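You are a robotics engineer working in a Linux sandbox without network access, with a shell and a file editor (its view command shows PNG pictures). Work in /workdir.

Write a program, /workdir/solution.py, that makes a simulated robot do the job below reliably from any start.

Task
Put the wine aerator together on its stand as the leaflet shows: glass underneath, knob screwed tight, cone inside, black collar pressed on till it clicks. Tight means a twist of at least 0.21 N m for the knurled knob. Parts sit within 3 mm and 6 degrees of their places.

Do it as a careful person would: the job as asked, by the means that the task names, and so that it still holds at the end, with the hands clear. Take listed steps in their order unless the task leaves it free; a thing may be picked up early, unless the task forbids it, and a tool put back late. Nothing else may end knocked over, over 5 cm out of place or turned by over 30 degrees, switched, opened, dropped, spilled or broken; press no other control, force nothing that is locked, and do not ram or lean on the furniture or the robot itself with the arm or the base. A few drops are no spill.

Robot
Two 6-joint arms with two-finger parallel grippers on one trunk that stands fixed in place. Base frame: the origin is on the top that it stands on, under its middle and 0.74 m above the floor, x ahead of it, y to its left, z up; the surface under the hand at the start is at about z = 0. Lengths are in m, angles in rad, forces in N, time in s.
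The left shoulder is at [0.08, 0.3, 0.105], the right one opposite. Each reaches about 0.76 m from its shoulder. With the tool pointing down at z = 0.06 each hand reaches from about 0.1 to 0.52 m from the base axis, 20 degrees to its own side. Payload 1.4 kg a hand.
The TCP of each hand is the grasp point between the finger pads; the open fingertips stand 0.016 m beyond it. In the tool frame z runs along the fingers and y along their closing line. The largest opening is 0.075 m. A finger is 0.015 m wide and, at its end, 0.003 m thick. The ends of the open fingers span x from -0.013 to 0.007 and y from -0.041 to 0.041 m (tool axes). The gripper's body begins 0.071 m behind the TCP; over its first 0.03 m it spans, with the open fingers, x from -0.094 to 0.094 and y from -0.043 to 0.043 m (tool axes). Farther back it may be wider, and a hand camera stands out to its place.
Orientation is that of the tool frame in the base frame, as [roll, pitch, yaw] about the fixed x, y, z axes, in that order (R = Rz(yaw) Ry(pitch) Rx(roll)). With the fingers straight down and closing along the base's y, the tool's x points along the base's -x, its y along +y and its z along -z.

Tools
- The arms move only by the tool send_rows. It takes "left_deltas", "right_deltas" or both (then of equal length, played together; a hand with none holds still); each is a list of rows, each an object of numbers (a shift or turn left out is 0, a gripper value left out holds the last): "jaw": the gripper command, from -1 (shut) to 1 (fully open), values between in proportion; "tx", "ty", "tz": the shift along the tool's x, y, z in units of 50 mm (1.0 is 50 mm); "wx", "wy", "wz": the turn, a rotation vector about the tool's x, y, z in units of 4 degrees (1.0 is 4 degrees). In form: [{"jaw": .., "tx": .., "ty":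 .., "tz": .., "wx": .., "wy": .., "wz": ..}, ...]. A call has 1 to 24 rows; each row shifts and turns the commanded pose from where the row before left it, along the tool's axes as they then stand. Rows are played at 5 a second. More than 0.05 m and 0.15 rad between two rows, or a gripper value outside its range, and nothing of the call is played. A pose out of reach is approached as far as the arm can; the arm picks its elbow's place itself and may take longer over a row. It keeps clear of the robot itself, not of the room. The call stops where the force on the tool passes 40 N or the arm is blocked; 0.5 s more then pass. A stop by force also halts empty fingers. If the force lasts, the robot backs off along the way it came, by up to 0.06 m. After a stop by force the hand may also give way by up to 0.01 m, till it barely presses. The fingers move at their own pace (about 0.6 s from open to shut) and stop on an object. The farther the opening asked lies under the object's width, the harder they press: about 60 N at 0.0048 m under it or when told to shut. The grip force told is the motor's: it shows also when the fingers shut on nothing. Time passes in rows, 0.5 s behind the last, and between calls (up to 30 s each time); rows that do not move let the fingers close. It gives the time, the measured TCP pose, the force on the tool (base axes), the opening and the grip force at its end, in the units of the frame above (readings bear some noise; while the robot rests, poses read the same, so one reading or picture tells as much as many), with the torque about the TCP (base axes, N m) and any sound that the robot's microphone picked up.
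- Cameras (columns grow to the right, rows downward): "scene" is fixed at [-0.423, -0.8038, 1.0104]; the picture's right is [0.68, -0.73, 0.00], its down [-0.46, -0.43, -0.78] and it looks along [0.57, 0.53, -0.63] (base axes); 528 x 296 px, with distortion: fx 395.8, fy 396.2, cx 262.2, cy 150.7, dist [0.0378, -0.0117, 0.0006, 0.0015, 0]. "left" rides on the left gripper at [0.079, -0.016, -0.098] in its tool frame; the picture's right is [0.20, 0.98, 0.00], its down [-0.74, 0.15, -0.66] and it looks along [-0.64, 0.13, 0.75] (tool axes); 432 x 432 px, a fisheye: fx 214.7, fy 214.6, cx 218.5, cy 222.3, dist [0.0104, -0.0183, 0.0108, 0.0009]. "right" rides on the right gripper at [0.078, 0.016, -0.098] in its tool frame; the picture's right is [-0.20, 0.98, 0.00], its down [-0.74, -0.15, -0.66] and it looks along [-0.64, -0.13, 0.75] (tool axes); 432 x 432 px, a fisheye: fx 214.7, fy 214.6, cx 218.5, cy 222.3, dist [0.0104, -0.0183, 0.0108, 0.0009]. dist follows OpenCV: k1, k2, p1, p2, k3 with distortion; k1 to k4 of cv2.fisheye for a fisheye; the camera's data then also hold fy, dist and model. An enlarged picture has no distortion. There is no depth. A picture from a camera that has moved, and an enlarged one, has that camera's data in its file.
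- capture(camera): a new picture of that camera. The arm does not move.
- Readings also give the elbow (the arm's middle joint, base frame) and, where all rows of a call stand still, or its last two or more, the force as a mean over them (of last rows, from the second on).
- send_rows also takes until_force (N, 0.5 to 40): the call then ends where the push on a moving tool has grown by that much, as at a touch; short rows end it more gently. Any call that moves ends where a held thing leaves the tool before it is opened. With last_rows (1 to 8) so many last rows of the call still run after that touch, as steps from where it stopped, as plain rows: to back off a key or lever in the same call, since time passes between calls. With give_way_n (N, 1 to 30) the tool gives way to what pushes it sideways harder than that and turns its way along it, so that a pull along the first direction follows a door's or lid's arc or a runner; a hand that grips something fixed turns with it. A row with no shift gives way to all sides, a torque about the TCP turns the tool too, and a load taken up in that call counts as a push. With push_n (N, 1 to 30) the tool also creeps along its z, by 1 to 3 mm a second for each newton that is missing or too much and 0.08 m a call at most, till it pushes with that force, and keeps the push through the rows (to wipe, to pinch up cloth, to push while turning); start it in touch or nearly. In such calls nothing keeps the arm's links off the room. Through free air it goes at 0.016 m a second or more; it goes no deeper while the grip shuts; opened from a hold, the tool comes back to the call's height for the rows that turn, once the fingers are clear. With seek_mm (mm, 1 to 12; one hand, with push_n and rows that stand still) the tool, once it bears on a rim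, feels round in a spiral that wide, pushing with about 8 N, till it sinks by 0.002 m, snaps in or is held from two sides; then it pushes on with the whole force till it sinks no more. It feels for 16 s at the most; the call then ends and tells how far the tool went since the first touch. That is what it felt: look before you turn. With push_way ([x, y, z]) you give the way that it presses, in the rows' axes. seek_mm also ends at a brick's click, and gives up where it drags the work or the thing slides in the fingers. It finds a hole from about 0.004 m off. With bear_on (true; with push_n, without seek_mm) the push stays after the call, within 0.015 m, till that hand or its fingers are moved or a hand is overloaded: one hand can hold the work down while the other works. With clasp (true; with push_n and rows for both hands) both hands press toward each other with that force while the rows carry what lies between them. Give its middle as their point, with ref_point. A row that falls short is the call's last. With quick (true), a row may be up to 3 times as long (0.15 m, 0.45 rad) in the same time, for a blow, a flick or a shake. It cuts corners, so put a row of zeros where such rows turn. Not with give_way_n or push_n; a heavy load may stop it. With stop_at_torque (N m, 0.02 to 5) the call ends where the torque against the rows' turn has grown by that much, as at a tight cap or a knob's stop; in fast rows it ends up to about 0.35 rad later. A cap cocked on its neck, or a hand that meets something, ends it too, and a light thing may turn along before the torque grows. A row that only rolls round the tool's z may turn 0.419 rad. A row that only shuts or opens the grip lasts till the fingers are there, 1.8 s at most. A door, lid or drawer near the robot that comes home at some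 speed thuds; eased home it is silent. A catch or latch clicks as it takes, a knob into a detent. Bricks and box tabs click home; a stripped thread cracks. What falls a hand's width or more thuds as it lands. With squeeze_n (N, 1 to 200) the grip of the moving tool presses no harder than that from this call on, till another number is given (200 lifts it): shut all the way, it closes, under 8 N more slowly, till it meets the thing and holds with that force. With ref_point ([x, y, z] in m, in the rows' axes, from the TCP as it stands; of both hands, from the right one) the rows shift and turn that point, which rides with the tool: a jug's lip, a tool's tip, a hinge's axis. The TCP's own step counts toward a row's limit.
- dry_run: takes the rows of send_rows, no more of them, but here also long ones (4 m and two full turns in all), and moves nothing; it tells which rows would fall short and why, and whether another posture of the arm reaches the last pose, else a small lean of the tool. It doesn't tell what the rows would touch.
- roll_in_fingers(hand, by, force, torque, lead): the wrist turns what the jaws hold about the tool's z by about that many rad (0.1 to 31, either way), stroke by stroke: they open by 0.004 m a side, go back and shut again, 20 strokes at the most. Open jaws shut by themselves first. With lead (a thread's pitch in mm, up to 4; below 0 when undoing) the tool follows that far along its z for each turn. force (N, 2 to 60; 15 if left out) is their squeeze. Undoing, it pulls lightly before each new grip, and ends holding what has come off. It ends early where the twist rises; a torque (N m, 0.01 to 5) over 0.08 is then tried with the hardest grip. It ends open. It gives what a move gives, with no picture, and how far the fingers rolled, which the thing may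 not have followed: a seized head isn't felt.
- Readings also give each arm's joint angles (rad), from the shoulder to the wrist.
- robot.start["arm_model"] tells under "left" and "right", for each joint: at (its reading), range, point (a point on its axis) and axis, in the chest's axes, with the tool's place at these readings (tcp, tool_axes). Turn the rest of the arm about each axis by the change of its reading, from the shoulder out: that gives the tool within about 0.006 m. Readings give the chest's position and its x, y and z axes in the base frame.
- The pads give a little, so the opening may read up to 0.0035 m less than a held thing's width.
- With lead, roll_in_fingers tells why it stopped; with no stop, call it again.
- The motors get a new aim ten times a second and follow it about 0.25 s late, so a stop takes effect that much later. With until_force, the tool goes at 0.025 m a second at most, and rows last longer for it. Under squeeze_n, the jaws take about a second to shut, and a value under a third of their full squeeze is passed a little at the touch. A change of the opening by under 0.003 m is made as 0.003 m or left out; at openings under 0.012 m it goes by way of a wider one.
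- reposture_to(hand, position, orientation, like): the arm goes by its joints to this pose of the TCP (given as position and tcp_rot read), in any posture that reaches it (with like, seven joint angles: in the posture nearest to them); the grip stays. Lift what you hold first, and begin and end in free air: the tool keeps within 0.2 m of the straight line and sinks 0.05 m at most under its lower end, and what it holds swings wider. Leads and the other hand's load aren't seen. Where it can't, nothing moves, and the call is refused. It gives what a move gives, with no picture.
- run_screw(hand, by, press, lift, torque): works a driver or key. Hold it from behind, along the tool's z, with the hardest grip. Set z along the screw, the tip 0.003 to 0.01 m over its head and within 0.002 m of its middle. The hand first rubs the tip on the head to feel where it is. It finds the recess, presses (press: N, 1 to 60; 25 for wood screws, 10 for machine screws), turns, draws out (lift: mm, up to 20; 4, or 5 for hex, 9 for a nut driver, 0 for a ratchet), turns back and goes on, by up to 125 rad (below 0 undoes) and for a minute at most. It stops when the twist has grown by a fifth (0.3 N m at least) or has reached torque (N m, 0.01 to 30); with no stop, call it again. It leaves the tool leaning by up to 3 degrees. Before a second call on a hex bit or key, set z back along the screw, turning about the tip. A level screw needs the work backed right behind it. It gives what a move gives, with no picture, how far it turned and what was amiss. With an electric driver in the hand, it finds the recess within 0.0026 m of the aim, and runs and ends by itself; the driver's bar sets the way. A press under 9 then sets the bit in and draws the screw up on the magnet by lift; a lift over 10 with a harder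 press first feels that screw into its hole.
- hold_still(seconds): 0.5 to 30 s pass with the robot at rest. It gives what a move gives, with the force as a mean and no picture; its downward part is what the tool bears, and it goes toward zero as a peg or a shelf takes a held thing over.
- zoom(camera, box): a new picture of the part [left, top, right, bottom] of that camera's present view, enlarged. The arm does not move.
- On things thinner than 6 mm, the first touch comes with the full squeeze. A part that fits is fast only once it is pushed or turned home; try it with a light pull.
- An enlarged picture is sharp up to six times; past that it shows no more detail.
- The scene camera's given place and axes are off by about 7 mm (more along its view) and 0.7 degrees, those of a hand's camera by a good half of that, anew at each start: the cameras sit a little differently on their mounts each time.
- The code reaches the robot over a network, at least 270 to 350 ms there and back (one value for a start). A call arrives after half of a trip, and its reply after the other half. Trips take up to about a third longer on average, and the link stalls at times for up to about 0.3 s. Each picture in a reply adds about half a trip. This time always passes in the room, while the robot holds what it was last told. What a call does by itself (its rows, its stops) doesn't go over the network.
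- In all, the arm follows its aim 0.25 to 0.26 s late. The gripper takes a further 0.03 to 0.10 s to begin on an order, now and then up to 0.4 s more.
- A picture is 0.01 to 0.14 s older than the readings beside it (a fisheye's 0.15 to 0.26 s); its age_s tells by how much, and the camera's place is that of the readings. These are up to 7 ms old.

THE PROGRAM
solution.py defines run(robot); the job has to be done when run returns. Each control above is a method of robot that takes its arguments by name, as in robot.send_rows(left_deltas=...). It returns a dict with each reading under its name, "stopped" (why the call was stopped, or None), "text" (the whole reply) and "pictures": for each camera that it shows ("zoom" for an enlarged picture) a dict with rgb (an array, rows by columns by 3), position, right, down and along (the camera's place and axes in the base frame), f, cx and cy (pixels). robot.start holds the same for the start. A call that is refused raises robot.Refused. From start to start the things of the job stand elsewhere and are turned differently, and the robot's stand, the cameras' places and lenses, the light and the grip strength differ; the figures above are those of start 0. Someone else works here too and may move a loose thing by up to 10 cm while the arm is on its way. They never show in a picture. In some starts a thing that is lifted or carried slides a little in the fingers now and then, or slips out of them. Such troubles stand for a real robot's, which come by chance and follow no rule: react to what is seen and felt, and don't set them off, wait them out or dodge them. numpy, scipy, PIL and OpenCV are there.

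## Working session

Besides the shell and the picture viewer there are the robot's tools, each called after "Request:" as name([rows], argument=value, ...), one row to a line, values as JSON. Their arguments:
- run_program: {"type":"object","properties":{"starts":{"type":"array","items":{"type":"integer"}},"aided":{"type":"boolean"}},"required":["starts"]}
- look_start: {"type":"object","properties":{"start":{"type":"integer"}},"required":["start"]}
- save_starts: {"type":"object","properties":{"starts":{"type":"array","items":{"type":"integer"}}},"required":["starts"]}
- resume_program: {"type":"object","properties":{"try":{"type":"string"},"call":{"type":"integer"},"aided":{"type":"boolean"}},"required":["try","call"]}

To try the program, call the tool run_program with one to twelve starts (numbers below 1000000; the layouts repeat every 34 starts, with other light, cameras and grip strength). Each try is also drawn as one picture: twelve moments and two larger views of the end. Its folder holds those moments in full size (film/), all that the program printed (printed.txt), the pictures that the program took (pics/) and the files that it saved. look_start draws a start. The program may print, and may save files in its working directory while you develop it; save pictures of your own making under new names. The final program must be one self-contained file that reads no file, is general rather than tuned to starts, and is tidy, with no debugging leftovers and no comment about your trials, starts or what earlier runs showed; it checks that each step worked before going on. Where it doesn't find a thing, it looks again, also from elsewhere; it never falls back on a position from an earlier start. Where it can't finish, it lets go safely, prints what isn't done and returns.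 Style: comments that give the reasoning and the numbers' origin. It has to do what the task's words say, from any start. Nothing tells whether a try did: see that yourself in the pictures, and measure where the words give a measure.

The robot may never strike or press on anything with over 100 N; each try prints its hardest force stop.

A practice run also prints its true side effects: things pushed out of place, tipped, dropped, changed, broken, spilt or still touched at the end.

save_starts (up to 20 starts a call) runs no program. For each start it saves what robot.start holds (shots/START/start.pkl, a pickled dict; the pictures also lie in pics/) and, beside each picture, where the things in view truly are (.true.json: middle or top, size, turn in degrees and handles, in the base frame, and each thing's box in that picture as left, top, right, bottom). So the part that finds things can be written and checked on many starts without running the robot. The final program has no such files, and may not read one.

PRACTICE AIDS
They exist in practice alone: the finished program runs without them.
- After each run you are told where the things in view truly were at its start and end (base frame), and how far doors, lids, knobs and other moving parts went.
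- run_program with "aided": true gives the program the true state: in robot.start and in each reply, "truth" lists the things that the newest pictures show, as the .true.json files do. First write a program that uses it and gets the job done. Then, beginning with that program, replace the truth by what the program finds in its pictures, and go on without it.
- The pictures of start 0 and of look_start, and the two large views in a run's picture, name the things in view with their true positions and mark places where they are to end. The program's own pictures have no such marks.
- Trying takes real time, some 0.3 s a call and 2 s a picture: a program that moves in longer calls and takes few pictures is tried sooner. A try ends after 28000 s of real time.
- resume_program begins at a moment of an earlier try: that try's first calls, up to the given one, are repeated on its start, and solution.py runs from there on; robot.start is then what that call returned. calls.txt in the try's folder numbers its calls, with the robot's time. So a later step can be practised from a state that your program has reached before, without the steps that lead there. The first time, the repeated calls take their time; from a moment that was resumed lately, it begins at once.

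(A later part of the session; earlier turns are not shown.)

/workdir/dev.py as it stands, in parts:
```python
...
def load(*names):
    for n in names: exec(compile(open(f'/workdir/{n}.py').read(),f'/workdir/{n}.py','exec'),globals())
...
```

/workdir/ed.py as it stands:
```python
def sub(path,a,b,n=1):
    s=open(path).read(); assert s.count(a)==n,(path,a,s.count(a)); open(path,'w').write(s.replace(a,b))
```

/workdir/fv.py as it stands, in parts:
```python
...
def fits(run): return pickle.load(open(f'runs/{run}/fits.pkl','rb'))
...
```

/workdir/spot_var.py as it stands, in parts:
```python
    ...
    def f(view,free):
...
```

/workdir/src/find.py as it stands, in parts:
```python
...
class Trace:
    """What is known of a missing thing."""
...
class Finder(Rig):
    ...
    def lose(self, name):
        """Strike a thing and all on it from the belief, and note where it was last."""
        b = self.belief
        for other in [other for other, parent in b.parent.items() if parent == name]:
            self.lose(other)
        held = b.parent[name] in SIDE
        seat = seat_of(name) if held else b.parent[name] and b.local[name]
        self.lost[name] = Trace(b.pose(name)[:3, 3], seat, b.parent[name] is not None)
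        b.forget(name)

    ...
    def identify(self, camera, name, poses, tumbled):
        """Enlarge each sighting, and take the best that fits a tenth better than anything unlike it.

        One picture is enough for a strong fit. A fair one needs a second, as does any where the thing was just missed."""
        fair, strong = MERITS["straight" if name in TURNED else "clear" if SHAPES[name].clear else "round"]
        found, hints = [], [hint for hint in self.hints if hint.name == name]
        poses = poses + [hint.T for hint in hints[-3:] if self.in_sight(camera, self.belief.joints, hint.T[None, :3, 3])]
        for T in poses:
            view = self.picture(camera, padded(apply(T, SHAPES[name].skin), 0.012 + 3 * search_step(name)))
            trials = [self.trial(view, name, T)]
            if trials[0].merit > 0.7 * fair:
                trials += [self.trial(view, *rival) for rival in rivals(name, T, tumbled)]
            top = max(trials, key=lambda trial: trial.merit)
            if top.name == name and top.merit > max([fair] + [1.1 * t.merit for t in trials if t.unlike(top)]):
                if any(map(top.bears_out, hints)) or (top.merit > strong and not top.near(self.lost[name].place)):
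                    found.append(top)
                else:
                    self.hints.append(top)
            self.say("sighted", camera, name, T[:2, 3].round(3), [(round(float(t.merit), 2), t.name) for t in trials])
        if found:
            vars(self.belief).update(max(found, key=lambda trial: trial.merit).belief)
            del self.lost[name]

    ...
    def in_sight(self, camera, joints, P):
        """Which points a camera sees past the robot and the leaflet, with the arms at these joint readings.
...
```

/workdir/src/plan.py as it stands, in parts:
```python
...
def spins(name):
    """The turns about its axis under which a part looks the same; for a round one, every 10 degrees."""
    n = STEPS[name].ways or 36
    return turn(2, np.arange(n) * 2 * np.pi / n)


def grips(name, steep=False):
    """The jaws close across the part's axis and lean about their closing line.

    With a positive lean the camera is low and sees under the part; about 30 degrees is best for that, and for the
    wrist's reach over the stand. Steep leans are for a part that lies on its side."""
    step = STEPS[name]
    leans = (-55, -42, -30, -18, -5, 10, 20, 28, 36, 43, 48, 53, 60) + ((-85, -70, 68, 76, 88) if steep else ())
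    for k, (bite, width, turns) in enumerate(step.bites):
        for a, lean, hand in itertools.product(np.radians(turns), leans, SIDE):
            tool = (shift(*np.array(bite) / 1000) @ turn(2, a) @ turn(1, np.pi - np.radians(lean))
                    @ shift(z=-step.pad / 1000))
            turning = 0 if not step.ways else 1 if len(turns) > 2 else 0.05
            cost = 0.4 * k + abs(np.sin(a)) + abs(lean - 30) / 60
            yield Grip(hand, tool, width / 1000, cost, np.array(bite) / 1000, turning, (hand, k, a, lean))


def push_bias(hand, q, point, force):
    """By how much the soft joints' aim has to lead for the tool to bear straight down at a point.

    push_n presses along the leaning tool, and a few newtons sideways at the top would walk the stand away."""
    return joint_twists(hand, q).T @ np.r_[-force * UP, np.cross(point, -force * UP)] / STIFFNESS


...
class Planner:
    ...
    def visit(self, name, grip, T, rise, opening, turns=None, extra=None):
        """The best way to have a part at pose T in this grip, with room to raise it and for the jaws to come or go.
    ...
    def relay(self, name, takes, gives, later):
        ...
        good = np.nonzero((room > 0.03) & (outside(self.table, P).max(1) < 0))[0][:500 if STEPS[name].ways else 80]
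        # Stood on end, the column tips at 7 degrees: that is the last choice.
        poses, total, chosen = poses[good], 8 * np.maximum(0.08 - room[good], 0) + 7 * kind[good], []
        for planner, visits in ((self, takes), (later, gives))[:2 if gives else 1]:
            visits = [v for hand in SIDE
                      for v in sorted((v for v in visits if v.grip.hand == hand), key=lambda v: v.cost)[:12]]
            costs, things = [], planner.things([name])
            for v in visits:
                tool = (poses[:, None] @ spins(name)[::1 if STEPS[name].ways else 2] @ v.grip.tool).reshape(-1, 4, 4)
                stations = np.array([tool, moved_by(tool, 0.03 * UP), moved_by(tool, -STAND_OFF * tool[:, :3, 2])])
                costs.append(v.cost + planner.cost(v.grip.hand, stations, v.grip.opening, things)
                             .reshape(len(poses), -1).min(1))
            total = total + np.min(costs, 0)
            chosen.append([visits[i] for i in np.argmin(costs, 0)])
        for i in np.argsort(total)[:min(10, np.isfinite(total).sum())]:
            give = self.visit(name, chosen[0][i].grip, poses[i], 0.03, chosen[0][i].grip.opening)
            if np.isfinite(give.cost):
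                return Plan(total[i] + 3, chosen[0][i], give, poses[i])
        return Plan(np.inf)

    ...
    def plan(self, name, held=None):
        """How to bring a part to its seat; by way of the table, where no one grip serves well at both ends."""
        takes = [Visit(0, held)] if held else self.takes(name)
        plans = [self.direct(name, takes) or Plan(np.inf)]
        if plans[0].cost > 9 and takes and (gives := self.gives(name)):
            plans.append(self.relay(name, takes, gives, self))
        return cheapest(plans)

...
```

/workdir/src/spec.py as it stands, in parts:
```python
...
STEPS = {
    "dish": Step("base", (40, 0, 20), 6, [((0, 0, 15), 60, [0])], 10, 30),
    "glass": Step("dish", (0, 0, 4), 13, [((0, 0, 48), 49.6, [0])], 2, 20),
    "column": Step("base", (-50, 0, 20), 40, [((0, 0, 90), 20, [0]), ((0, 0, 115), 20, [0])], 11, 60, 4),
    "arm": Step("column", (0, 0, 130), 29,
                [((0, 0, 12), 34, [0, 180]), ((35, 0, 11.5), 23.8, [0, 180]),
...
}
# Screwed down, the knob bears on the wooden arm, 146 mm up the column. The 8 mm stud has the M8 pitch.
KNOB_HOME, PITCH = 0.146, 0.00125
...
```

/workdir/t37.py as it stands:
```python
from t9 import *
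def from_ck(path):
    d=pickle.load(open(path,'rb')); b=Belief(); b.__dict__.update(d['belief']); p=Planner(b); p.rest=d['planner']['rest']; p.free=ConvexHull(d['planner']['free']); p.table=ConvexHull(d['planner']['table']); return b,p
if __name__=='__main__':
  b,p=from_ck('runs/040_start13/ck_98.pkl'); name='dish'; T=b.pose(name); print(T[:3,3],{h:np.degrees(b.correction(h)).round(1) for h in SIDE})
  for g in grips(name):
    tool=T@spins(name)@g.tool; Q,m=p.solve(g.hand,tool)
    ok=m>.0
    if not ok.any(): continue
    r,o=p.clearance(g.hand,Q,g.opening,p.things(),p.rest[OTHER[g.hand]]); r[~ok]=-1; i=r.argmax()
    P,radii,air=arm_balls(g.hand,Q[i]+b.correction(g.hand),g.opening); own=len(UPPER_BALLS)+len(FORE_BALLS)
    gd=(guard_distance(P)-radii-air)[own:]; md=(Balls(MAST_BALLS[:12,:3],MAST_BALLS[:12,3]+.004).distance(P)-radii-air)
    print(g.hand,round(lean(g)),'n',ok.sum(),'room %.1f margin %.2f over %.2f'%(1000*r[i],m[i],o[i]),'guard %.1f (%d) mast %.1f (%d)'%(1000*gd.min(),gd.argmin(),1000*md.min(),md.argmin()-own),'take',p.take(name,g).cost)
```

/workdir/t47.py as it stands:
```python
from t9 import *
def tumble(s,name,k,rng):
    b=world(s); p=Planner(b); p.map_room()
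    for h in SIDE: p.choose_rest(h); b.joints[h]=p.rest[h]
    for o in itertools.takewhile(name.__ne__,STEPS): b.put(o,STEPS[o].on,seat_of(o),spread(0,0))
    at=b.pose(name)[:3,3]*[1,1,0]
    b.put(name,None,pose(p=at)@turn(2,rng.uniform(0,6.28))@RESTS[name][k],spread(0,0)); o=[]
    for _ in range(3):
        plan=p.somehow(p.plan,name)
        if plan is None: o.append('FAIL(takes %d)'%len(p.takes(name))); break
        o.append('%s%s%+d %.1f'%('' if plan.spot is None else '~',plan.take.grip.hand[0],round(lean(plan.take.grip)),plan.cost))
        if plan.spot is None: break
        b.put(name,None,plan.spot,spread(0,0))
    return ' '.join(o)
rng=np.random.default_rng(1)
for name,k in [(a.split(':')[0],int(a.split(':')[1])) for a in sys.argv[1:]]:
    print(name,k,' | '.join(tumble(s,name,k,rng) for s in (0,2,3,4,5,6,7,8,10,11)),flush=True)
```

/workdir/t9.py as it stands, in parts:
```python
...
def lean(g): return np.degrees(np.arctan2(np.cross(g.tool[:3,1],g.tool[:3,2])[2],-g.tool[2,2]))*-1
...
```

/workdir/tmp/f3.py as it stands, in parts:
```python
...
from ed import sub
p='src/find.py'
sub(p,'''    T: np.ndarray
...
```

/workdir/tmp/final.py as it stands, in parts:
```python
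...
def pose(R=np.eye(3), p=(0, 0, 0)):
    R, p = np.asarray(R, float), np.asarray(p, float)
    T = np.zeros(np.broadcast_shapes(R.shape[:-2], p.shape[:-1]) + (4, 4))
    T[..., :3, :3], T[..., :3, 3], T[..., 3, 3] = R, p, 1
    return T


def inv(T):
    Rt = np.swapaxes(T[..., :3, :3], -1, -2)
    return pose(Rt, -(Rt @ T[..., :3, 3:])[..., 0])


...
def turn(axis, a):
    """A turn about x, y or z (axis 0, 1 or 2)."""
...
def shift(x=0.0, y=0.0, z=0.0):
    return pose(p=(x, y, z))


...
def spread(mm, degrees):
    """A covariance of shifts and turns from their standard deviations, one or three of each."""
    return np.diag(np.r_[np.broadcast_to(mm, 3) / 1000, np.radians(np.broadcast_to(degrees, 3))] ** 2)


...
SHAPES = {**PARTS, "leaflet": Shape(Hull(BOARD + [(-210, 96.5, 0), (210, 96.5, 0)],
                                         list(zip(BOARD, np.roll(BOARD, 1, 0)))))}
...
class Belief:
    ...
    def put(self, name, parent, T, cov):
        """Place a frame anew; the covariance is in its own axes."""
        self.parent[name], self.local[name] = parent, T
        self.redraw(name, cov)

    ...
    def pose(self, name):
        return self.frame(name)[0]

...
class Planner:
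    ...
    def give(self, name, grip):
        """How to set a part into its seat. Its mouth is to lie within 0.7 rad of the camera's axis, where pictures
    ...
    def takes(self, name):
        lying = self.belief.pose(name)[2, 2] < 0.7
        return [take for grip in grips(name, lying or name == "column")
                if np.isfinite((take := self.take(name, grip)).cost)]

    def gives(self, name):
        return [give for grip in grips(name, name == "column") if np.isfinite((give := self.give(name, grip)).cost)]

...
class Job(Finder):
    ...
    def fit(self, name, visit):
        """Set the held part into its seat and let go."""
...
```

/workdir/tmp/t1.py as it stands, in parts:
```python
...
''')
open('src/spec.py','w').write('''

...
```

```bash
cd /workdir; export OMP_NUM_THREADS=1 OPENBLAS_NUM_THREADS=1; ls runs/045_start130/*.pkl | grep ck_; cat > t51.py <<'E'
from t37 import *
b,p=from_ck('runs/045_start130/ck_577.pkl')
for n in b.local:
    if n in SHAPES: T=b.pose(n); print(n,b.parent[n],T[:3,3].round(3),T[:3,2].round(2))
for c in (1,.6,.25):
    p.caution=c
    tk=p.takes('body'); print(c,'takes',[(t.grip.hand[0],round(lean(t.grip)),round(t.cost,1)) for t in tk])
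    gv=p.gives('body'); print('gives',[(t.grip.hand[0],round(lean(t.grip)),round(t.cost,1)) for t in gv])
    print('give steep',[(t.grip.hand[0],round(lean(t.grip)),round(p.give('body',t.grip).cost,1)) for t in tk])
E
python t51.py
```

```text
runs/045_start130/ck_1096.pkl
runs/045_start130/ck_1305.pkl
runs/045_start130/ck_138.pkl
runs/045_start130/ck_1535.pkl
runs/045_start130/ck_172.pkl
runs/045_start130/ck_1740.pkl
runs/045_start130/ck_1955.pkl
runs/045_start130/ck_216.pkl
runs/045_start130/ck_2166.pkl
runs/045_start130/ck_2397.pkl
runs/045_start130/ck_253.pkl
runs/045_start130/ck_292.pkl
runs/045_start130/ck_327.pkl
runs/045_start130/ck_542.pkl
runs/045_start130/ck_551.pkl
runs/045_start130/ck_557.pkl
runs/045_start130/ck_570.pkl
runs/045_start130/ck_577.pkl
runs/045_start130/ck_882.pkl
leaflet None [ 0.618  0.267 -0.   ] [-0.  0.  1.]
base None [0.356 0.036 0.   ] [0. 0. 1.]
arm column [0.338 0.082 0.15 ] [0.01 0.   1.  ]
knob column [0.338 0.083 0.166] [0.01 0.   1.  ]
column base [0.337 0.082 0.02 ] [0.01 0.   1.  ]
dish base [ 0.373 -0.001  0.02 ] [ 0.01 -0.    1.  ]
sieve None [ 0.209 -0.308  0.   ] [-0. -0.  1.]
glass dish [ 0.373 -0.001  0.025] [-0.   -0.01  1.  ]
cone None [ 0.488 -0.144 -0.   ] [ 0. -0.  1.]
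collar None [ 0.25 -0.21  0.  ] [0. 0. 1.]Traceback (most recent call last):
  File "/workdir/t51.py", line 7, in <module>
    tk=p.takes('body'); print(c,'takes',[(t.grip.hand[0],round(lean(t.grip)),round(t.cost,1)) for t in tk])
  File "/workdir/src/plan.py", line 266, in takes
    lying = self.belief.pose(name)[2, 2] < 0.7
            ~~~~~~~~~~~~~~~~^^^^^^
  File "/workdir/src/belief.py", line 73, in pose
    return self.frame(name)[0]
           ~~~~~~~~~~^^^^^^
  File "/workdir/src/belief.py", line 67, in frame
    T, J = self.frame(self.parent[name])
                      ~~~~~~~~~~~^^^^^^
KeyError: 'body'
```

```bash
cd /workdir; cat src/rig.py src/body.py
```

```text
# ======================================================================================================================
# Moving and looking
# ======================================================================================================================

# Of a rightly placed outline only 0.3 to 0.6 lies on sure edges, as steel and clear parts have faint ones; of a wrong
# one, by chance, about 0.1.
GOOD_FIT, SURE_FIT = 0.17, 0.3


class Trouble(Exception):
    """A step did not go as planned; the job takes stock and goes on from what it then sees."""


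class Rig:
    """The robot's arms and cameras, tied to the belief."""

    def __init__(self, robot):
        self.robot, self.belief, self.opening, self.grip, self.heard = robot, Belief(), {}, {}, ""
        self.read(robot.start)
        self.planner = Planner(self.belief)
        # Rows count from the commanded pose, which no reading gives, so it is kept here.
        self.aim = {hand: read_pose(robot.start, hand) for hand in SIDE}
        self.lens = {camera: View(picture) for camera, picture in robot.start["pictures"].items()}
        # The task gives the scene camera's error as 7 mm, more along its view, and 0.7 degrees; a hand's is half that.
        T = self.lens["scene"].T
        self.belief.put("scene camera", None, T, spread(np.array([7, 7, 14]), 0.7))
        for hand in SIDE:
            self.belief.put(hand + " camera", hand, MOUNT[hand], spread(3.5, 0.35))

    def read(self, reply):
        """Take in a reply's readings. The tool's pose has more digits than the joints, so they are reckoned from it."""
        self.reply = reply
        for hand in SIDE:
            q, finer = read_joints(reply, hand), ik(hand, read_pose(reply, hand))[0]
            self.belief.moved(hand, finer if abs(finer - q).max() < 0.02 else q)
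            self.opening[hand] = reply[hand + "_gripper_width"]

    def call(self, control, **arguments):
        """Use one of the robot's controls, and keep what its microphone heard."""
        try:
            reply = getattr(self.robot, control)(**arguments)
        except self.robot.Refused as refusal:
            raise Trouble(f"{control} was refused: {refusal}")
        self.heard += "".join(row for row in reply["text"].splitlines() if row.startswith("heard"))
        return reply

    def held(self, hand):
        return next((name for name in PARTS if self.belief.parent.get(name) == hand), None)

    def grasps(self, hand):
        """The pads give, so the opening reads up to 3.5 mm under the part's width."""
        return -0.005 < self.opening[hand] - self.grip[hand].width < 0.003

    # ---- moving

    def send(self, hand, rows, **options):
        for i in range(0, len(rows), 24):
            self.read(self.call("send_rows", **{hand + "_deltas": rows[i:i + 24]}, **options))
            if self.reply["stopped"]:
                self.aim[hand] = read_pose(self.reply, hand)
                raise Trouble(f"the {hand} arm stopped: {self.reply['stopped']}")
            # The robot's own guard holds a row back without stopping the call. The tremble's few mm don't matter.
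            short = re.search(r"would meet.*?short by ([.\d]+) m", self.reply["text"])
            if short and float(short[1]) > 0.007:
                self.aim[hand] = read_pose(self.reply, hand)
                self.planner.barred[hand].append(self.belief.joints[hand])
                raise Trouble(f"the {hand} arm comes too near the robot itself")

    def play(self, hand, Q):
        """Command these joint readings one after the other, as rows of at most 0.035 m and 0.12 rad."""
        rows = []
        for goal in fk(hand, Q):
            for T in line(self.aim[hand], goal, 0.035, 0.12):
                D = inv(self.aim[hand]) @ T
                steps = np.r_[D[:3, 3] / 0.05, rotvec(D[:3, :3]) / np.radians(4)]
                rows.append(dict(zip(("tx", "ty", "tz", "wx", "wy", "wz"), steps.tolist())))
                self.aim[hand] = T
        self.send(hand, rows)

    def jaws(self, hand, opening, squeeze=200):
        self.send(hand, [{"jaw": float(np.clip(opening / 0.0375 - 1, -1, 1))}], squeeze_n=squeeze)

    def shaken(self, hand, Q, swing=0.9):
        """Joint waypoints with a tremble that lifts the joints' friction, dying away at the last one.

        A joint sticks anywhere within its band, which is its friction over its stiffness; the shoulder's grows with
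        the load. Swung to and fro by ever less, it comes to rest in the middle. The elbow swings against the shoulder,
        so that the tool hardly moves."""
        reach = np.linalg.norm(fk(hand, Q[-1])[:2, 3] - [0.06, 0.3 * SIDE[hand]])
        band = np.array([0.005, 0.002 + 0.031 * reach, -0.0115, 0.012, 0.010, 0.0085])
        size = np.r_[np.full(len(Q) - 1, swing), np.linspace(1.85, 0.4, 12), 0]
        Q = np.vstack([Q, np.tile(Q[-1], (12, 1))])
        return Q + (size * (-1) ** np.arange(len(Q)))[:, None] * band

    def anchor(self, hand):
        """At rest in free air the tool hangs where its command puts it, so the reading tells the command's sag.

        Under 2 mm, the difference is as likely what is left of the friction, and is only taken in part."""
        now = read_pose(self.reply, hand)
        d = between(self.aim[hand], now)
        share = 0.4 if np.linalg.norm(d[:3]) < 0.002 else 0.8
        self.aim[hand] = nudge(self.aim[hand], share * d, self.aim[hand][:3, 3])

    def ease(self, hand, T, step=0.008, free=True, bias=0):
        """Go straight to a true tool pose, to about half a millimetre. Free: nothing is touched there."""
        q = np.clip(self.planner.solve(hand, T)[0], Q_LOW + 0.02, Q_HIGH - 0.02)
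        if np.linalg.norm(between(fk(hand, q + self.belief.correction(hand)), T)[:3]) > 0.02:
            raise Trouble(f"a pose is out of the {hand} arm's reach")
        self.play(hand, self.shaken(hand, ik(hand, line(self.aim[hand], fk(hand, q + bias), step, 0.05))[0]))
        if free:
            self.anchor(hand)

    def travel(self, hand, q):
        """Go round everything to these joint readings, at about 0.11 m/s, and slowing at each corner."""
        name = self.held(hand)
        load = None if name is None else balls((apply(self.belief.local[name], SHAPES[name].skin), 3, 4))
        way = self.planner.path(hand, self.belief.joints[hand], q, self.opening[hand], load)
        if way is None:
            raise Trouble(f"the {hand} arm finds no free path")
        Q = []
        for a, b in zip(way, way[1:]):
            tips = fk(hand, np.linspace(a, b, 9))[:, :3, 3]
            n = int(max(np.linalg.norm(np.diff(tips, axis=0), axis=1).sum() / 0.022, abs(b - a).max() / 0.07)) + 2
            u = np.linspace(0, 1, n + 1)[1:, None]
            Q += [*(a + (b - a) * (u - 0.6 * np.sin(2 * np.pi * u) / (2 * np.pi))), b]
        self.play(hand, np.vstack([Q, self.shaken(hand, q[None])]))
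        self.anchor(hand)

    # ---- looking

    def blank(self, camera):
        """The camera's view as it is believed to stand, without a new picture."""
        view = copy.copy(self.lens[camera])
        view.T = self.belief.pose(camera + " camera")
        view.camera = camera
        return view

    def picture(self, camera, P=None):
        """A new picture, enlarged so that it just holds the points P if they are given."""
        view = self.blank(camera)
        box = None if P is None else view.box(P)
        if box is None:
            picture = self.call("capture", camera=camera)["pictures"][camera]
        else:
            picture = self.call("zoom", camera=camera, box=box)["pictures"]["zoom"]
        new = View(picture)
        new.T, new.camera = view.T, camera
        return new

    def screens(self, camera, name):
        """What may hide a thing from a camera: shape, pose and slack."""
        b = self.belief
        found = [(SHAPES[other], b.pose(other), -0.0003) for other in SHAPES if other in b.local and other != name]
        rough = [MAST_BALLS[:, :4], *(foot[:, :4] for foot in FOOT_BALLS.values())]
        for hand in SIDE:
            found.append((gripper(round(self.opening[hand] * 1000)), b.pose(hand), 0.0006 if hand == camera else 0.002))
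            if hand != camera:
                centres, radii, _ = arm_balls(hand, b.joints[hand] + b.correction(hand), self.opening[hand])
                rough.append(np.c_[centres, radii][radii > 0.015])
        rough = np.vstack(rough)
        return found + [(Balls(rough[:, :3], rough[:, 3]), np.eye(4), 0.0)]

    def match(self, view, name, shape=None):
        """Fit a thing in a picture. Gives the quality (None: out of sight), what could be learnt, and the pose.

        A fit counts for nothing if it is farther from the belief than chi-square 30, one in 25000 for six numbers."""
        b, frame = self.belief, view.camera + " camera"
        view.T = b.pose(frame)
        T0, D = b.seen_from(name, frame)
        screens = self.screens(view.camera, name) if shape is None else ()
        shape = shape or SHAPES[name]
        E = outline(view, shape, T0, screens)
        if len(E) < 25:
            return None, None, T0
        P = apply(T0, E[:, :3])
        if name in SHAPES:
            # A thing that is 1 % smaller than its model seems 1 % farther away.
            ray = P.mean(0) - view.T[:3, 3]
            T0, D[:3, b.slot[name + " size"]] = moved_by(T0, b.error[name + " size"] * ray), ray[:, None]
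        # The glass bends what shows through it, and the leaflet's board is only roughly modelled.
        floor = fit_floor(view, P, T0[:3, 3]) * {"glass": 5, "leaflet": 60}.get(name, 1)
        cov = D @ b.P @ D.T + floor + spread(0.3, 0.3)
        T, H, quality = locate(view, shape, T0, cov, screens)
        x, info = between(T0, T), np.linalg.inv(cov)
        self.note(view, name, T0, T, quality, x @ info @ x, len(E), cov)
        soften = np.linalg.inv(np.eye(6) + H @ floor)
        return quality * (x @ info @ x < 30), (D, soften @ H, soften @ (H + info) @ x), T

    def pushed(self, name, mm):
        """Allow that a thing on the table has been pushed a little, and turned by as many degrees."""
        if self.belief.parent[name] is None:
            self.belief.loosen(name, on_table(self.belief.pose(name), mm, mm * (name in TURNED), 0))

    def jolted(self, name, mm, degrees):
        """Allow that a part has shifted in the fingers or in its seat."""
        grip = self.grip.get(self.belief.parent[name])
        self.belief.loosen(name, grip.play(mm, degrees) if grip else play_of(name, mm, degrees))

    def measure(self, view, name, roam=0, least=GOOD_FIT):
        """Learn from a thing's fit if that is good, and tell whether it is (None: out of sight).

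        With roam, a fit in doubt gives way to one a quarter better, as far off as the thing may have shifted."""
        b = self.belief
        quality, lesson, _ = self.match(view, name)
        if quality is None:
            return None
        if roam and quality < SURE_FIT:
            kept = b.P.copy()
            # A scrap of outline that already fits fairly must not drag the whole stand along.
            self.pushed(b.root(name), 8 if b.parent[name] is None else 4 if quality < GOOD_FIT else 1)
            if b.parent[name] in SIDE:
                self.jolted(name, 4 * roam, 6 * roam)
            elif b.parent[name]:
                self.jolted(name, 0.5, 1.2)
            rival = self.match(view, name)
            if (rival[0] or 0) > 1.25 * max(quality, GOOD_FIT):
                quality, lesson, _ = rival
            else:
                b.P = kept
        # The edges of clear glass are faint: it fits about 0.7 times as well as the other parts.
        seen = bool(quality >= least * (0.7 if name == "glass" else 1))
        if seen:
            b.learn(*lesson)
        return seen

    def look(self, camera, names, P=None, roam=0, least=GOOD_FIT):
        """Measure things in one picture of the points P, or of the first thing as a whole, with room for the doubt."""
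        view = self.blank(camera)
        T = self.belief.pose(names[0])
        E = outline(view, SHAPES[names[0]], T, self.screens(camera, names[0]), 2.0 if camera in SIDE else 0.7)
        if len(E) < 12:
            return dict.fromkeys(names)
        P = apply(T, E[:, :3]) if P is None else P
        doubt = self.belief.doubt(names[0], camera + " camera")[:3, :3]
        margin = 0.007 * max(roam, 1) + 2.5 * np.sqrt(np.trace(doubt) / 2)
        view = self.picture(camera, padded(P, margin))
        return {name: self.measure(view, name, roam, least) for name in names}

    def look_aside(self, hand, names, P=None):
        """Measure things with the two other cameras: they see the depth that this hand's can only judge by size."""
        for camera in ("scene", OTHER[hand]):
            self.look(camera, names, P)

    def find_fingers(self, hand):
        """The open fingers in a hand's picture tell how its camera sits on the mount."""
        quality, lesson, _ = self.match(self.picture(hand), hand, gripper(round(self.opening[hand] * 1000), True))
        if (quality or 0) >= GOOD_FIT:
            self.belief.learn(*lesson)


# ======================================================================================================================
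# The robot's body
# ======================================================================================================================

def chain(a, b, n):
    """n points from a to b, which are given in mm."""
    return np.linspace(a, b, n) / 1000


# The gripper in tool axes, in mm, by the task's figures and as the cameras show it. A finger's y counts from its inner
# face; it has a wedge for the tip and one for the root.
TIP = [(5.4, 0, 16), (6.8, 2.4, 16), (-4.3, 0, 16), (-4.3, 2.4, 16),
       (7.2, 0.4, -15), (8, 7.3, -15), (-30.7, 0.8, -15), (-30.7, 5, -15)]
ROOT = TIP[4:] + [(7, 2.9, -50), (7.7, 22.3, -50), (-62, 2, -41), (-62, 12, -45), (-92, 2, -48), (-92, 22, -66),
                  (7, 22, -66), (7, 2, -66), (-92, 2, -66)]
FINGER_EDGES = [((5.4, -0.1, 16), (7.2, 0.4, -15)), ((7.2, 0.4, -15), (7, 2.9, -50)),
                ((6.8, 2.4, 16), (7.4, 4.6, 0)), ((7.4, 4.6, 0), (8, 7.3, -15)),
                ((8, 7.3, -15), (7.7, 22.3, -50)), ((-4.3, -0.4, 16), (-42, 1.3, -28.2)),
                ((5.4, -0.1, 16), (6.8, 2.4, 16)), ((5.4, -0.1, 16), (-4.3, -0.4, 16))]
PALM = [(x, y, z) for x in (-94, 7) for y in (-43, 43) for z in (-66, -101)]
# The hand cameras as they are meant to sit: the mean of the places and axes that the robot gives for them.
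MOUNT = {"left": pose(rot([-0.5997, -0.488, 1.3037]), [0.0786, -0.0163, -0.0973]),
         "right": pose(rot([-0.515, -0.6325, 1.6898]), [0.0787, 0.0163, -0.0985])}
# N m/rad: a joint's torque over how far it lags its command. The wrist's three are about ten times softer.
STIFFNESS = np.array([80, 80, 80, 10, 10, 7])


@functools.lru_cache(64)
def gripper(opening_mm, clear=False):
    def placed(points, side):
        return (np.array(points) + [0, opening_mm / 2, 0]) * [1, side, 1]

    tips = [Hull(placed(TIP, side), placed(FINGER_EDGES, side)) for side in (1, -1)]
    return Shape(*tips, *[Hull(placed(ROOT, side)) for side in (1, -1)], Hull(PALM), clear=clear)


def balls(*groups):
    """Rows of x, y, z, radius, and the air that is to be left round the ball; the last two are given in mm."""
    return np.vstack([np.c_[points, np.full(len(points), r / 1000), np.full(len(points), air / 1000)]
                      for points, r, air in groups])


# For keeping clear, balls cover the robot as the cameras show it. The farther from the fingertips, whose place the
# hand's camera watches, the more air they get.
FINGER_BALLS = balls((chain((4.5, 1.5, 14.5), (-3, 1.5, 14.5), 2), 1.8, 1.5),
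                     (chain((4.5, 2.5, 7), (4, 4, -15), 4), 3.3, 1.5), (chain((-8, 2, 7), (-27, 3, -15), 4), 2.8, 1.5),
                     (chain((1, 7, -26), (-2, 12, -55), 3), 9, 3), (chain((-35, 5, -28), (-83, 12, -57), 5), 9, 4),
                     (chain((-25, 10, -45), (-55, 12, -57), 2), 12, 3))
HAND_BALLS = balls(*[(chain((-8, y, -83), (-78, y, -83), 4), 20, 6) for y in (-27, 0, 27)],
                   (chain((-44, 0, -110), (-44, 0, -200), 4), 35, 10), (chain((0, 0, -118), (55, 0, -112), 3), 16, 6))
CAMERA_BALL = {hand: balls((chain((83, -20 * s, -108), (0, 0, 0), 1), 20, 8)) for hand, s in SIDE.items()}
UPPER_BALLS = balls((chain((0, 0, 90), (0, 0, 264), 5), 42, 15))
FORE_BALLS = balls((chain((-60, 0, 40), (-60, 0, 245), 6), 36, 15))
WRIST_BALLS = balls((chain((-50, 0, 74), (0, 0, 74), 2), 36, 12))
FOOT_BALLS = {hand: balls((chain((60, 300 * s, 15), (60, 300 * s, 55), 2), 45, 0),
                          (chain((80, 300 * s, 105), (0, 0, 0), 1), 52, 0)) for hand, s in SIDE.items()}
MAST_BALLS = balls((chain((0, 0, 10), (0, 0, 45), 2), 58, 0), (chain((0, 0, 80), (-135, 0, 540), 16), 28, 0),
                   (chain((-135, 0, 570), (-135, 0, 680), 4), 30, 0),
                   (chain((-80, -30, 700), (-80, 30, 700), 2), 60, 0))


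def guard_distance(P):
    """How far points are from the arms' feet and shoulders, as large as the robot's own guard takes them to be.

    The box and the ball are where dry_run begins to refuse."""
    P = np.stack([P[..., 0], abs(P[..., 1]) - 0.3, P[..., 2]], -1)
    foot = np.linalg.norm(np.maximum(abs(P - [0.055, 0, 0]) - [0.045, 0.11, 0.064], 0), axis=-1)
    return np.minimum(foot, np.linalg.norm(P - [0.08, 0, 0.105], axis=-1) - 0.066)


def arm_balls(hand, q, opening, load=None):
    """Centres, radii and wanted air of the balls that cover an arm; load holds more of them in tool axes."""
    a, b, c, _, e = links(hand, q)
    finger = FINGER_BALLS + [0, opening / 2, 0, 0, 0]
    tool = np.vstack([finger, finger * [1, -1, 1, 1, 1], HAND_BALLS, CAMERA_BALL[hand]]
                     + ([] if load is None else [load]))
    groups = ((a, UPPER_BALLS), (b, FORE_BALLS), (c, WRIST_BALLS), (e, tool))
    table = np.vstack([g for _, g in groups])
    return np.concatenate([apply(T, g[:, :3]) for T, g in groups], -2), table[:, 3], table[:, 4]
```

```bash
cd /workdir; export OMP_NUM_THREADS=1 OPENBLAS_NUM_THREADS=1; cat > t51.py <<'E'
from t37 import *
b,p=from_ck('runs/045_start130/ck_577.pkl')
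tr=pickle.load(open('runs/045_start130/ck_577.pkl','rb'))['truth']
print(tr['body'],tr['cone'])
b,p=from_ck('runs/045_start130/ck_577.pkl')
d=pickle.load(open('runs/045_start130/fits.pkl','rb'))
T=[f for f in d if f['name']=='body' and f['q']>.3][-1]['T']; print(T.round(2))
b.put('body',None,T,spread(0,0))
for c in (1,.6,.25):
    p.caution=c
    tk=p.takes('body'); print(c,'takes',[(t.grip.hand[0],round(lean(t.grip)),round(t.cost,1)) for t in tk])
    gv=p.gives('body'); print('gives',[(t.grip.hand[0],round(lean(t.grip)),round(t.cost,1)) for t in gv])
    print('give steep',[(t.grip.hand[0],round(lean(t.grip)),round(p.give('body',t.grip).cost,1)) for t in tk])
E
python t51.py
```

```text
{'name': 'aerator body', 'centre': [0.309, -0.199, 0.021], 'size': [0.046, 0.046, 0.086], 'yaw': 174.0, 'tilt': 81, 'foot_top_z': [-0.017, 0.06]} {'name': 'spreader cone', 'centre': [0.526, -0.036, 0.012], 'size': [0.036, 0.036, 0.045], 'yaw': 171.0, 'tilt': 107, 'foot_top_z': [-0.015, 0.039]}
[[-0.53 -0.78 -0.34  0.34]
 [ 0.33  0.18 -0.93 -0.15]
 [ 0.78 -0.6   0.16  0.  ]
 [ 0.    0.    0.    1.  ]]
1 takes []
gives [('l', -55, np.float64(3.3)), ('r', -55, np.float64(3.3)), ('l', -42, np.float64(3.2)), ('l', 36, np.float64(0.4)), ('r', 36, np.float64(0.5)), ('l', 43, np.float64(0.5)), ('r', 43, np.float64(0.5)), ('l', 48, np.float64(0.6)), ('r', 48, np.float64(0.6)), ('l', 53, np.float64(0.7)), ('r', 53, np.float64(0.7)), ('l', 60, np.float64(0.9)), ('r', 60, np.float64(0.9))]
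give steep []
0.6 takes []
gives [('l', -55, np.float64(3.2)), ('r', -55, np.float64(3.2)), ('l', -42, np.float64(3.1)), ('l', 36, np.float64(0.3)), ('r', 36, np.float64(0.4)), ('l', 43, np.float64(0.4)), ('r', 43, np.float64(0.4)), ('l', 48, np.float64(0.5)), ('r', 48, np.float64(0.5)), ('l', 53, np.float64(0.6)), ('r', 53, np.float64(0.6)), ('l', 60, np.float64(0.9)), ('r', 60, np.float64(0.9))]
give steep []
0.25 takes []
gives [('l', -55, np.float64(3.1)), ('r', -55, np.float64(3.2)), ('l', -42, np.float64(3.0)), ('l', 36, np.float64(0.2)), ('r', 36, np.float64(0.3)), ('l', 43, np.float64(0.3)), ('r', 43, np.float64(0.3)), ('l', 48, np.float64(0.4)), ('r', 48, np.float64(0.4)), ('l', 53, np.float64(0.5)), ('r', 53, np.float64(0.5)), ('l', 60, np.float64(0.8)), ('r', 60, np.float64(0.8))]
give steep []
```

```bash
cd /workdir; export OMP_NUM_THREADS=1 OPENBLAS_NUM_THREADS=1; (timeout 550 python t47.py collar:1 knob:2 glass:1 column:1 knob:1 sieve:1) 2>&1 | tail -8; cat ed.py; cat src/spot.py
```

```text
collar 1 r+88 4.9 | r-85 8.8 | l+88 5.0 | r-85 8.8 | r+48 2.0 | r+88 8.5 | r-55 6.4 | r+76 3.8 | l+76 7.0 | l+68 2.4
knob 2 FAIL(takes 0) | l+88 3.3 | r+68 2.5 | l-42 5.1 | l+88 3.3 | l+88 3.1 | r-85 7.5 | FAIL(takes 0) | l+76 4.1 | l+88 2.6
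glass 1 r+68 2.8 | r-42 4.4 | FAIL(takes 2) | r+60 3.9 | r-42 4.1 | r+60 3.3 | FAIL(takes 2) | r-55 5.1 | r-42 4.6 | r-42 4.4
column 1 r+36 2.1 | l+28 2.3 | l+20 5.1 | FAIL(takes 0) | l+28 3.8 | l+28 3.8 | r+43 3.0 | l+28 2.3 | l+28 3.1 | r+48 3.8
knob 1 FAIL(takes 0) | FAIL(takes 0) | FAIL(takes 0) | FAIL(takes 0) | FAIL(takes 0) | FAIL(takes 0) | FAIL(takes 0) | FAIL(takes 0) | FAIL(takes 0) | FAIL(takes 0)
sieve 1 FAIL(takes 0) | FAIL(takes 0) | FAIL(takes 0) | FAIL(takes 0) | FAIL(takes 0) | FAIL(takes 0) | FAIL(takes 0) | FAIL(takes 0) | FAIL(takes 0) | FAIL(takes 0)
def sub(path,a,b,n=1):
    s=open(path).read(); assert s.count(a)==n,(path,a,s.count(a)); open(path,'w').write(s.replace(a,b))


# ======================================================================================================================
# Sighting things whose place is not known
# ======================================================================================================================

# How each thing's pixels differ from the bare table's: least and most log brightness, log red and log blue. The ranges
# are taken wide from pictures of the things, as they only say where the edges are worth a look.
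STEEL = ((-1.2, -0.2, -0.04), (1.2, 0.03, 0.4))
COLOURS = {
    "leaflet": ((-0.35, -0.16, 0.04), (1.2, 0.0, 0.35)),
    "base": ((-1.9, -0.15, 0.0), (-0.3, 0.03, 0.35)),
    "body": ((-4, 0.38, -0.3), (0.2, 2.5, 1.2)),
    "arm": ((-2.0, 0.11, -0.38), (0.0, 0.38, 0.12)),
    "knob": ((-1.2, 0.08, -1.4), (0.6, 0.34, -0.36)),
    "collar": ((-4, -0.15, -0.2), (-0.7, 0.12, 0.3)),
    "column": STEEL,
    "dish": STEEL,
    "sieve": STEEL,
    "cone": ((-0.6, -0.2, -0.04), (1.2, 0.03, 0.3)),
    "glass": ((-0.6, -0.035, -0.05), (0.1, 0.035, 0.05)),
}
# Turned end for end about its middle or about these points, much of a long thing looks as before.
PIVOTS = {"base": [(0.04, 0, 0)], "column": [(0, 0, 0.065)], "arm": [(0.09, 0, 0)]}


def table_grid(step):
    """Points of the table's plane where a thing of the job can stand: to a little beyond the arms' reach of 0.76 m."""
    x, y = np.meshgrid(np.arange(-0.15, 0.87, step), np.arange(-0.78, 0.78, step))
    return np.stack([x, y, 0 * x], -1)[np.hypot(x - 0.06, abs(y) - 0.3) < 0.8]


SPOTS = table_grid(0.03)


def turnable(name, T):
    """Whether it shows how a thing in this pose is turned on the table."""
    return name in TURNED or abs(T[2, 2]) < 0.99


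def shadow(view, clouds):
    """Which pixels lie within the convex outline of one of these clouds of points."""
    mask = np.zeros(view.rgb.shape[:2], np.uint8)
    for P in clouds:
        C = apply(inv(view.T), P)
        if (C[:, 2] > 0.02).sum() > 2:
            cv2.fillConvexPoly(mask, cv2.convexHull(view.pixels(C[C[:, 2] > 0.02]).astype(np.int32)), 1)
    return mask > 0


def sample(view, image, P):
    """An image's values at points, and those of its border for points outside."""
    u = np.clip(view.project(P) + 0.5, 0, view.size - 1).astype(int)
    return image[u[..., 1], u[..., 0]]


def tints(view, free):
    """For each pixel the logarithms of its brightness, its red and its blue, each against the bare table's there.

    So the light and the camera's cast drop out. Most of what shows just in front of the robot is bare table."""
    a = np.log(cv2.GaussianBlur(view.rgb, (0, 0), 0.6) + np.float32(6))
    a = a @ np.float32([[0, 1, 0], [1, -1, -1], [0, 0, 1]])
    near = SPOTS[np.argsort(np.linalg.norm(SPOTS - [0.27, 0, 0], axis=1))]
    near = near[sample(view, free, near)][:150]
    a -= np.median(sample(view, a, near), 0) if len(near) else 0
    tint = a
    # In shade the table is darker and warmer, so what counts as bare spreads into it round by round.
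    for _ in range(3):
        bare = (free & (abs(tint) < [0.7, 0.04, 0.05]).all(2)).astype(np.float32)[..., None]
        small = cv2.resize(np.dstack([a * bare, bare]), None, fx=1 / 4, fy=1 / 4, interpolation=cv2.INTER_AREA)
        table = cv2.resize(cv2.GaussianBlur(small, (0, 0), 5), tuple(view.size.tolist()))
        tint = a - table[..., :3] / (table[..., 3:] + 0.001)
    return tint


def facing(name, poses, eye):
    """Round things, turned about their own axis so that they all show the eye the same side."""
    if name in TURNED:
        return poses
    to = apply(inv(poses), eye[None])[:, 0]
    return poses @ turn(2, np.arctan2(to[:, 1], to[:, 0]))


@functools.cache
def swatch(name):
    """Points at which a thing's colour is sampled: just under its skin, or on the leaflet's face."""
    rng, shape = np.random.default_rng(0), SHAPES[name]
    if name == "leaflet":
        a, b, _, d = np.array(BOARD) / 1000
        return a + np.array(list(itertools.product(np.linspace(0.03, 0.97, 6), repeat=2))) @ [b - a, d - a]
    P = rng.uniform(shape.low, shape.high, (2000, 3))
    return P[abs(shape.distance(P) + 0.002) < 0.002][:30]


def search_step(name):
    """A ninth of a thing's mean size: on a grid this fine, its blurred outline can't be missed."""
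    return np.prod(SHAPES[name].high - SHAPES[name].low) ** (1 / 3) / 9


def bareness(view, free, tint, like, name, T):
    """The share of bare table round a part: there is little round a skirting board or a table's leg.

    Behind the leaflet there may be anything, only not more of its white."""
    P, step = apply(T, SHAPES[name].skin), min(search_step(name), 0.015)
    inner, outer = (shadow(view, [padded(P, k * step)]) for k in (1.5, 4))
    ring = outer & ~inner & free
    if not ring.any():
        return 0
    return 1 - 3 * like[ring].mean() if name == "leaflet" else (abs(tint[ring]) < [0.8, 0.05, 0.06]).all(1).mean()


def sightings(view, free, tint, name, rests, wanted, strictness):
    """Up to three likely poses of a thing on the wanted spots: first by its colours, then also by its edges.

    Half of what shows of it must have its colours. The leaflet must also turn its face to the camera."""
    shape, eye, step = SHAPES[name], view.T[:3, 3], search_step(name)
    low, high = COLOURS[name]
    odd = (abs(tint) > [0.12, 0.04, 0.05]).any(2) | shape.clear
    like = free & odd & ((tint > low) & (tint < high)).all(2)
    pixels = step * view.f[0] / np.median(np.linalg.norm(wanted - eye, axis=1))
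    patchy = cv2.blur(like.astype(np.float32), (int(6 * pixels) | 1,) * 2) > 0.1
    spots = table_grid(step)
    spots = spots[cKDTree(wanted).query(spots)[0] < 0.03 + 3 * step]
    found = []
    for rest in rests:
        P = spots[sample(view, patchy, spots + apply(rest, shape.middle))]
        n = int(5 * shape.radius / step) if turnable(name, rest) else 1
        for T in turn(2, np.arange(n) * 2 * np.pi / n) @ rest:
            shown, share = sample(view, np.dstack([free, like]), P[:, None] + apply(T, swatch(name))).mean(1).T
            good = (shown > (0.4 if name == "leaflet" else 0.7)) & (share > 0.5 * shown)
            if name == "leaflet":
                good &= unit(eye - P) @ T[:3, :3] @ [0, -0.89, 0.45] > 0.3
            found.append((moved_by(T, P[good]), share[good] / shown[good]))
    poses, score = map(np.concatenate, zip(*found))
    if not len(poses):
        return []
    poses = facing(name, poses, eye)
    # Nothing stands where the robot's mast and feet do.
    score *= shape.distance(apply(inv(poses), [(0, 0, 0.01), (0.06, 0.3, 0.01), (0.06, -0.3, 0.01)])).min(1) > 0.02
    # Poses that show the camera about the same side share one outline.
    eyes = apply(inv(poses), eye[None])[:, 0]
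    sides = np.unique(np.rint(3 * unit(eyes - shape.middle)), axis=0, return_inverse=True)[1]
    for side in np.unique(sides):
        group = sides == side
        E = visible_edges(shape, eyes[group].mean(0), step)
        score[group] *= edge_scores(view, E, poses[group], float(np.clip(2 ** np.round(np.log2(pixels / 2)), 1, 16)))
    ends = apply(poses, [shape.low, shape.high] * np.array([name in TURNED, name == "leaflet", 1]))
    best, least = [], 0.02
    for _ in range(12):
        i = score.argmax()
        # At full strictness 58 % of the table round it must be bare, and less with each look that finds nothing.
        if (score[i] > least and len(best) < 3
                and bareness(view, free, tint, like, name, poses[i]) > 2.2 * strictness - 1.62):
            best.append(poses[i])
            least = max(least, 0.6 * score[i])
        score[np.linalg.norm(ends - ends[i], axis=2).max(1) < 2 * step + 0.5 * shape.radius] = 0
    return best


def rivals(name, T, tumbled):
    """What else a sighting could be: a long thing end for end, the dish for the sieve, a fallen part upside down."""
    pivots = apply(T, [SHAPES[name].middle, *PIVOTS.get(name, [])])
    flipped = [(name, pose(p=p) @ turn(2, np.pi) @ pose(p=-p) @ T)
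               for p in pivots if turnable(name, T) and name != "leaflet"]
    kinds = ("dish", "sieve") if name in ("dish", "sieve") else (name,)
    return flipped + [(kind, moved_by(rest, pivots[0] * [1, 1, 0]))
                      for kind in kinds for rest in RESTS[kind][:3 if tumbled else 1]
                      if not turnable(kind, rest) and (kind != name or rest[:3, 2] @ T[:3, 2] < 0.9)]
```

```bash
cd /workdir; export OMP_NUM_THREADS=1 OPENBLAS_NUM_THREADS=1; rm -rf src_045; cp -r src src_045; cat > tmp/g1.py <<'E'
from ed import sub
sub('src/spec.py','''# Screwed down, the knob''','''# Further bites for a part that lies on its side: the body's narrow tube, and where the cone's stem is off the table.
FALLEN_BITES = {"body": [((0, 0, 30), 29.6, [0])], "cone": [((0, 0, 23), 12, [0])]}
# Screwed down, the knob''')
sub('src/plan.py','''    for k, (bite, width, turns) in enumerate(step.bites):''','''    for k, (bite, width, turns) in enumerate(step.bites + steep * FALLEN_BITES.get(name, [])):''')
sub('src/plan.py','''def push_bias(hand, q, point, force):''','''def releases(name, grip):
    """The ways in which a part can be let go on the table, each as a turn from how it will then stand.

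    A fallen cone is held so steeply that the hand would meet the table. It is let go on the edge of its foot, tipped
    by 28 degrees: its middle of mass is 13 mm up and 16 mm in from that edge, so it rights itself from 50."""
    lean = np.sign(grip.tool[0, 2]) * (name == "cone" and grip.tool[2, 2] > -0.5)
    edge = shift(x=lean * 0.0156)
    return spins(name) @ edge @ turn(1, lean * np.radians(28)) @ inv(edge)


def push_bias(hand, q, point, force):''')
sub('src/plan.py','''                tool = (poses[:, None] @ spins(name)[::1 if STEPS[name].ways else 2] @ v.grip.tool).reshape(-1, 4, 4)
''','''                turns = releases(name, v.grip)[::1 if STEPS[name].ways else 2]
                tool = (poses[:, None] @ turns @ v.grip.tool).reshape(-1, 4, 4)
''')
sub('src/plan.py','''            give = self.visit(name, chosen[0][i].grip, poses[i], 0.03, chosen[0][i].grip.opening)
''','''            grip = chosen[0][i].grip
            give = self.visit(name, grip, poses[i], 0.03, grip.opening, releases(name, grip))
''')
sub('src/find.py','''        self.lost[name] = Trace(b.pose(name)[:3, 3], seat, b.parent[name] is not None)''','''        self.lost[name] = Trace(b.pose(name)[:3, 3], seat, b.parent[name] is not None or b.pose(name)[2, 2] < 0.7)''')
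sub('src/find.py','''        One picture is enough for a strong fit. A fair one needs a second, as does any where the thing was just missed."""''','''        One picture is enough for a strong fit. A fair one needs a second, as does any where the thing was missed."""''')
sub('src/find.py','''        poses = poses + [hint.T for hint in hints[-3:] if self.in_sight(camera, self.belief.joints, hint.T[None, :3, 3])]
        for T in poses:''','''        again = [hint.T for hint in hints[-3:] if self.in_sight(camera, self.belief.joints, hint.T[None, :3, 3])]
        for T in poses + again:''')
E
python tmp/g1.py 2>&1 || PYTHONPATH=. python tmp/g1.py;  (timeout 550 python t47.py cone:1 body:1) 2>&1 | tail -8; python t51.py
```

```text
                                          ~~~~~~~~~~^^^^^^
  File "/workdir/src/plan.py", line 279, in takes
    return [take for grip in grips(name, lying or name == "column")
                             ~~~~~^^^^^^^^^^^^^^^^^^^^^^^^^^^^^^^^^
  File "/workdir/src/plan.py", line 75, in grips
    for k, (bite, width, turns) in enumerate(step.bites + steep * FALLEN_BITES.get(name, [])):
                                                          ~~~~~~^~~~~~~~~~~~~~~~~~~~~~~~~~~~
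TypeError: can't multiply sequence by non-int of type 'numpy.bool'
{'name': 'aerator body', 'centre': [0.309, -0.199, 0.021], 'size': [0.046, 0.046, 0.086], 'yaw': 174.0, 'tilt': 81, 'foot_top_z': [-0.017, 0.06]} {'name': 'spreader cone', 'centre': [0.526, -0.036, 0.012], 'size': [0.036, 0.036, 0.045], 'yaw': 171.0, 'tilt': 107, 'foot_top_z': [-0.015, 0.039]}
[[-0.53 -0.78 -0.34  0.34]
 [ 0.33  0.18 -0.93 -0.15]
 [ 0.78 -0.6   0.16  0.  ]
 [ 0.    0.    0.    1.  ]]Traceback (most recent call last):
  File "/workdir/t51.py", line 11, in <module>
    tk=p.takes('body'); print(c,'takes',[(t.grip.hand[0],round(lean(t.grip)),round(t.cost,1)) for t in tk])
  File "/workdir/src/plan.py", line 279, in takes
    return [take for grip in grips(name, lying or name == "column")
                             ~~~~~^^^^^^^^^^^^^^^^^^^^^^^^^^^^^^^^^
  File "/workdir/src/plan.py", line 75, in grips
    for k, (bite, width, turns) in enumerate(step.bites + steep * FALLEN_BITES.get(name, [])):
                                                          ~~~~~~^~~~~~~~~~~~~~~~~~~~~~~~~~~~
TypeError: can't multiply sequence by non-int of type 'numpy.bool'
```

```bash
cd /workdir; export OMP_NUM_THREADS=1 OPENBLAS_NUM_THREADS=1 PYTHONPATH=/workdir; git status 2>/dev/null | head -2; grep -c FALLEN_BITES src/*.py | grep -v ':0'; python - <<'E'
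from ed import sub
sub('src/plan.py','''    for k, (bite, width, turns) in enumerate(step.bites + steep * FALLEN_BITES.get(name, [])):''','''    for k, (bite, width, turns) in enumerate(step.bites + (FALLEN_BITES.get(name, []) if steep else [])):''')
E
(timeout 550 python t47.py cone:1 body:1) 2>&1 | tail -8; python t51.py
```

```text
src/plan.py:1
src/spec.py:1
    from t9 import *
  File "/workdir/t9.py", line 1, in <module>
    from dev import *
  File "/workdir/dev.py", line 2, in <module>
    from sheet import sheet
  File "/workdir/sheet.py", line 1, in <module>
    import sys,pickle,cv2,numpy as np
ModuleNotFoundError: No module named 'cv2'Traceback (most recent call last):
  File "/workdir/t51.py", line 1, in <module>
    from t37 import *
  File "/workdir/t37.py", line 1, in <module>
    from t9 import *
  File "/workdir/t9.py", line 1, in <module>
    from dev import *
  File "/workdir/dev.py", line 2, in <module>
    from sheet import sheet
  File "/workdir/sheet.py", line 1, in <module>
    import sys,pickle,cv2,numpy as np
ModuleNotFoundError: No module named 'cv2'
```

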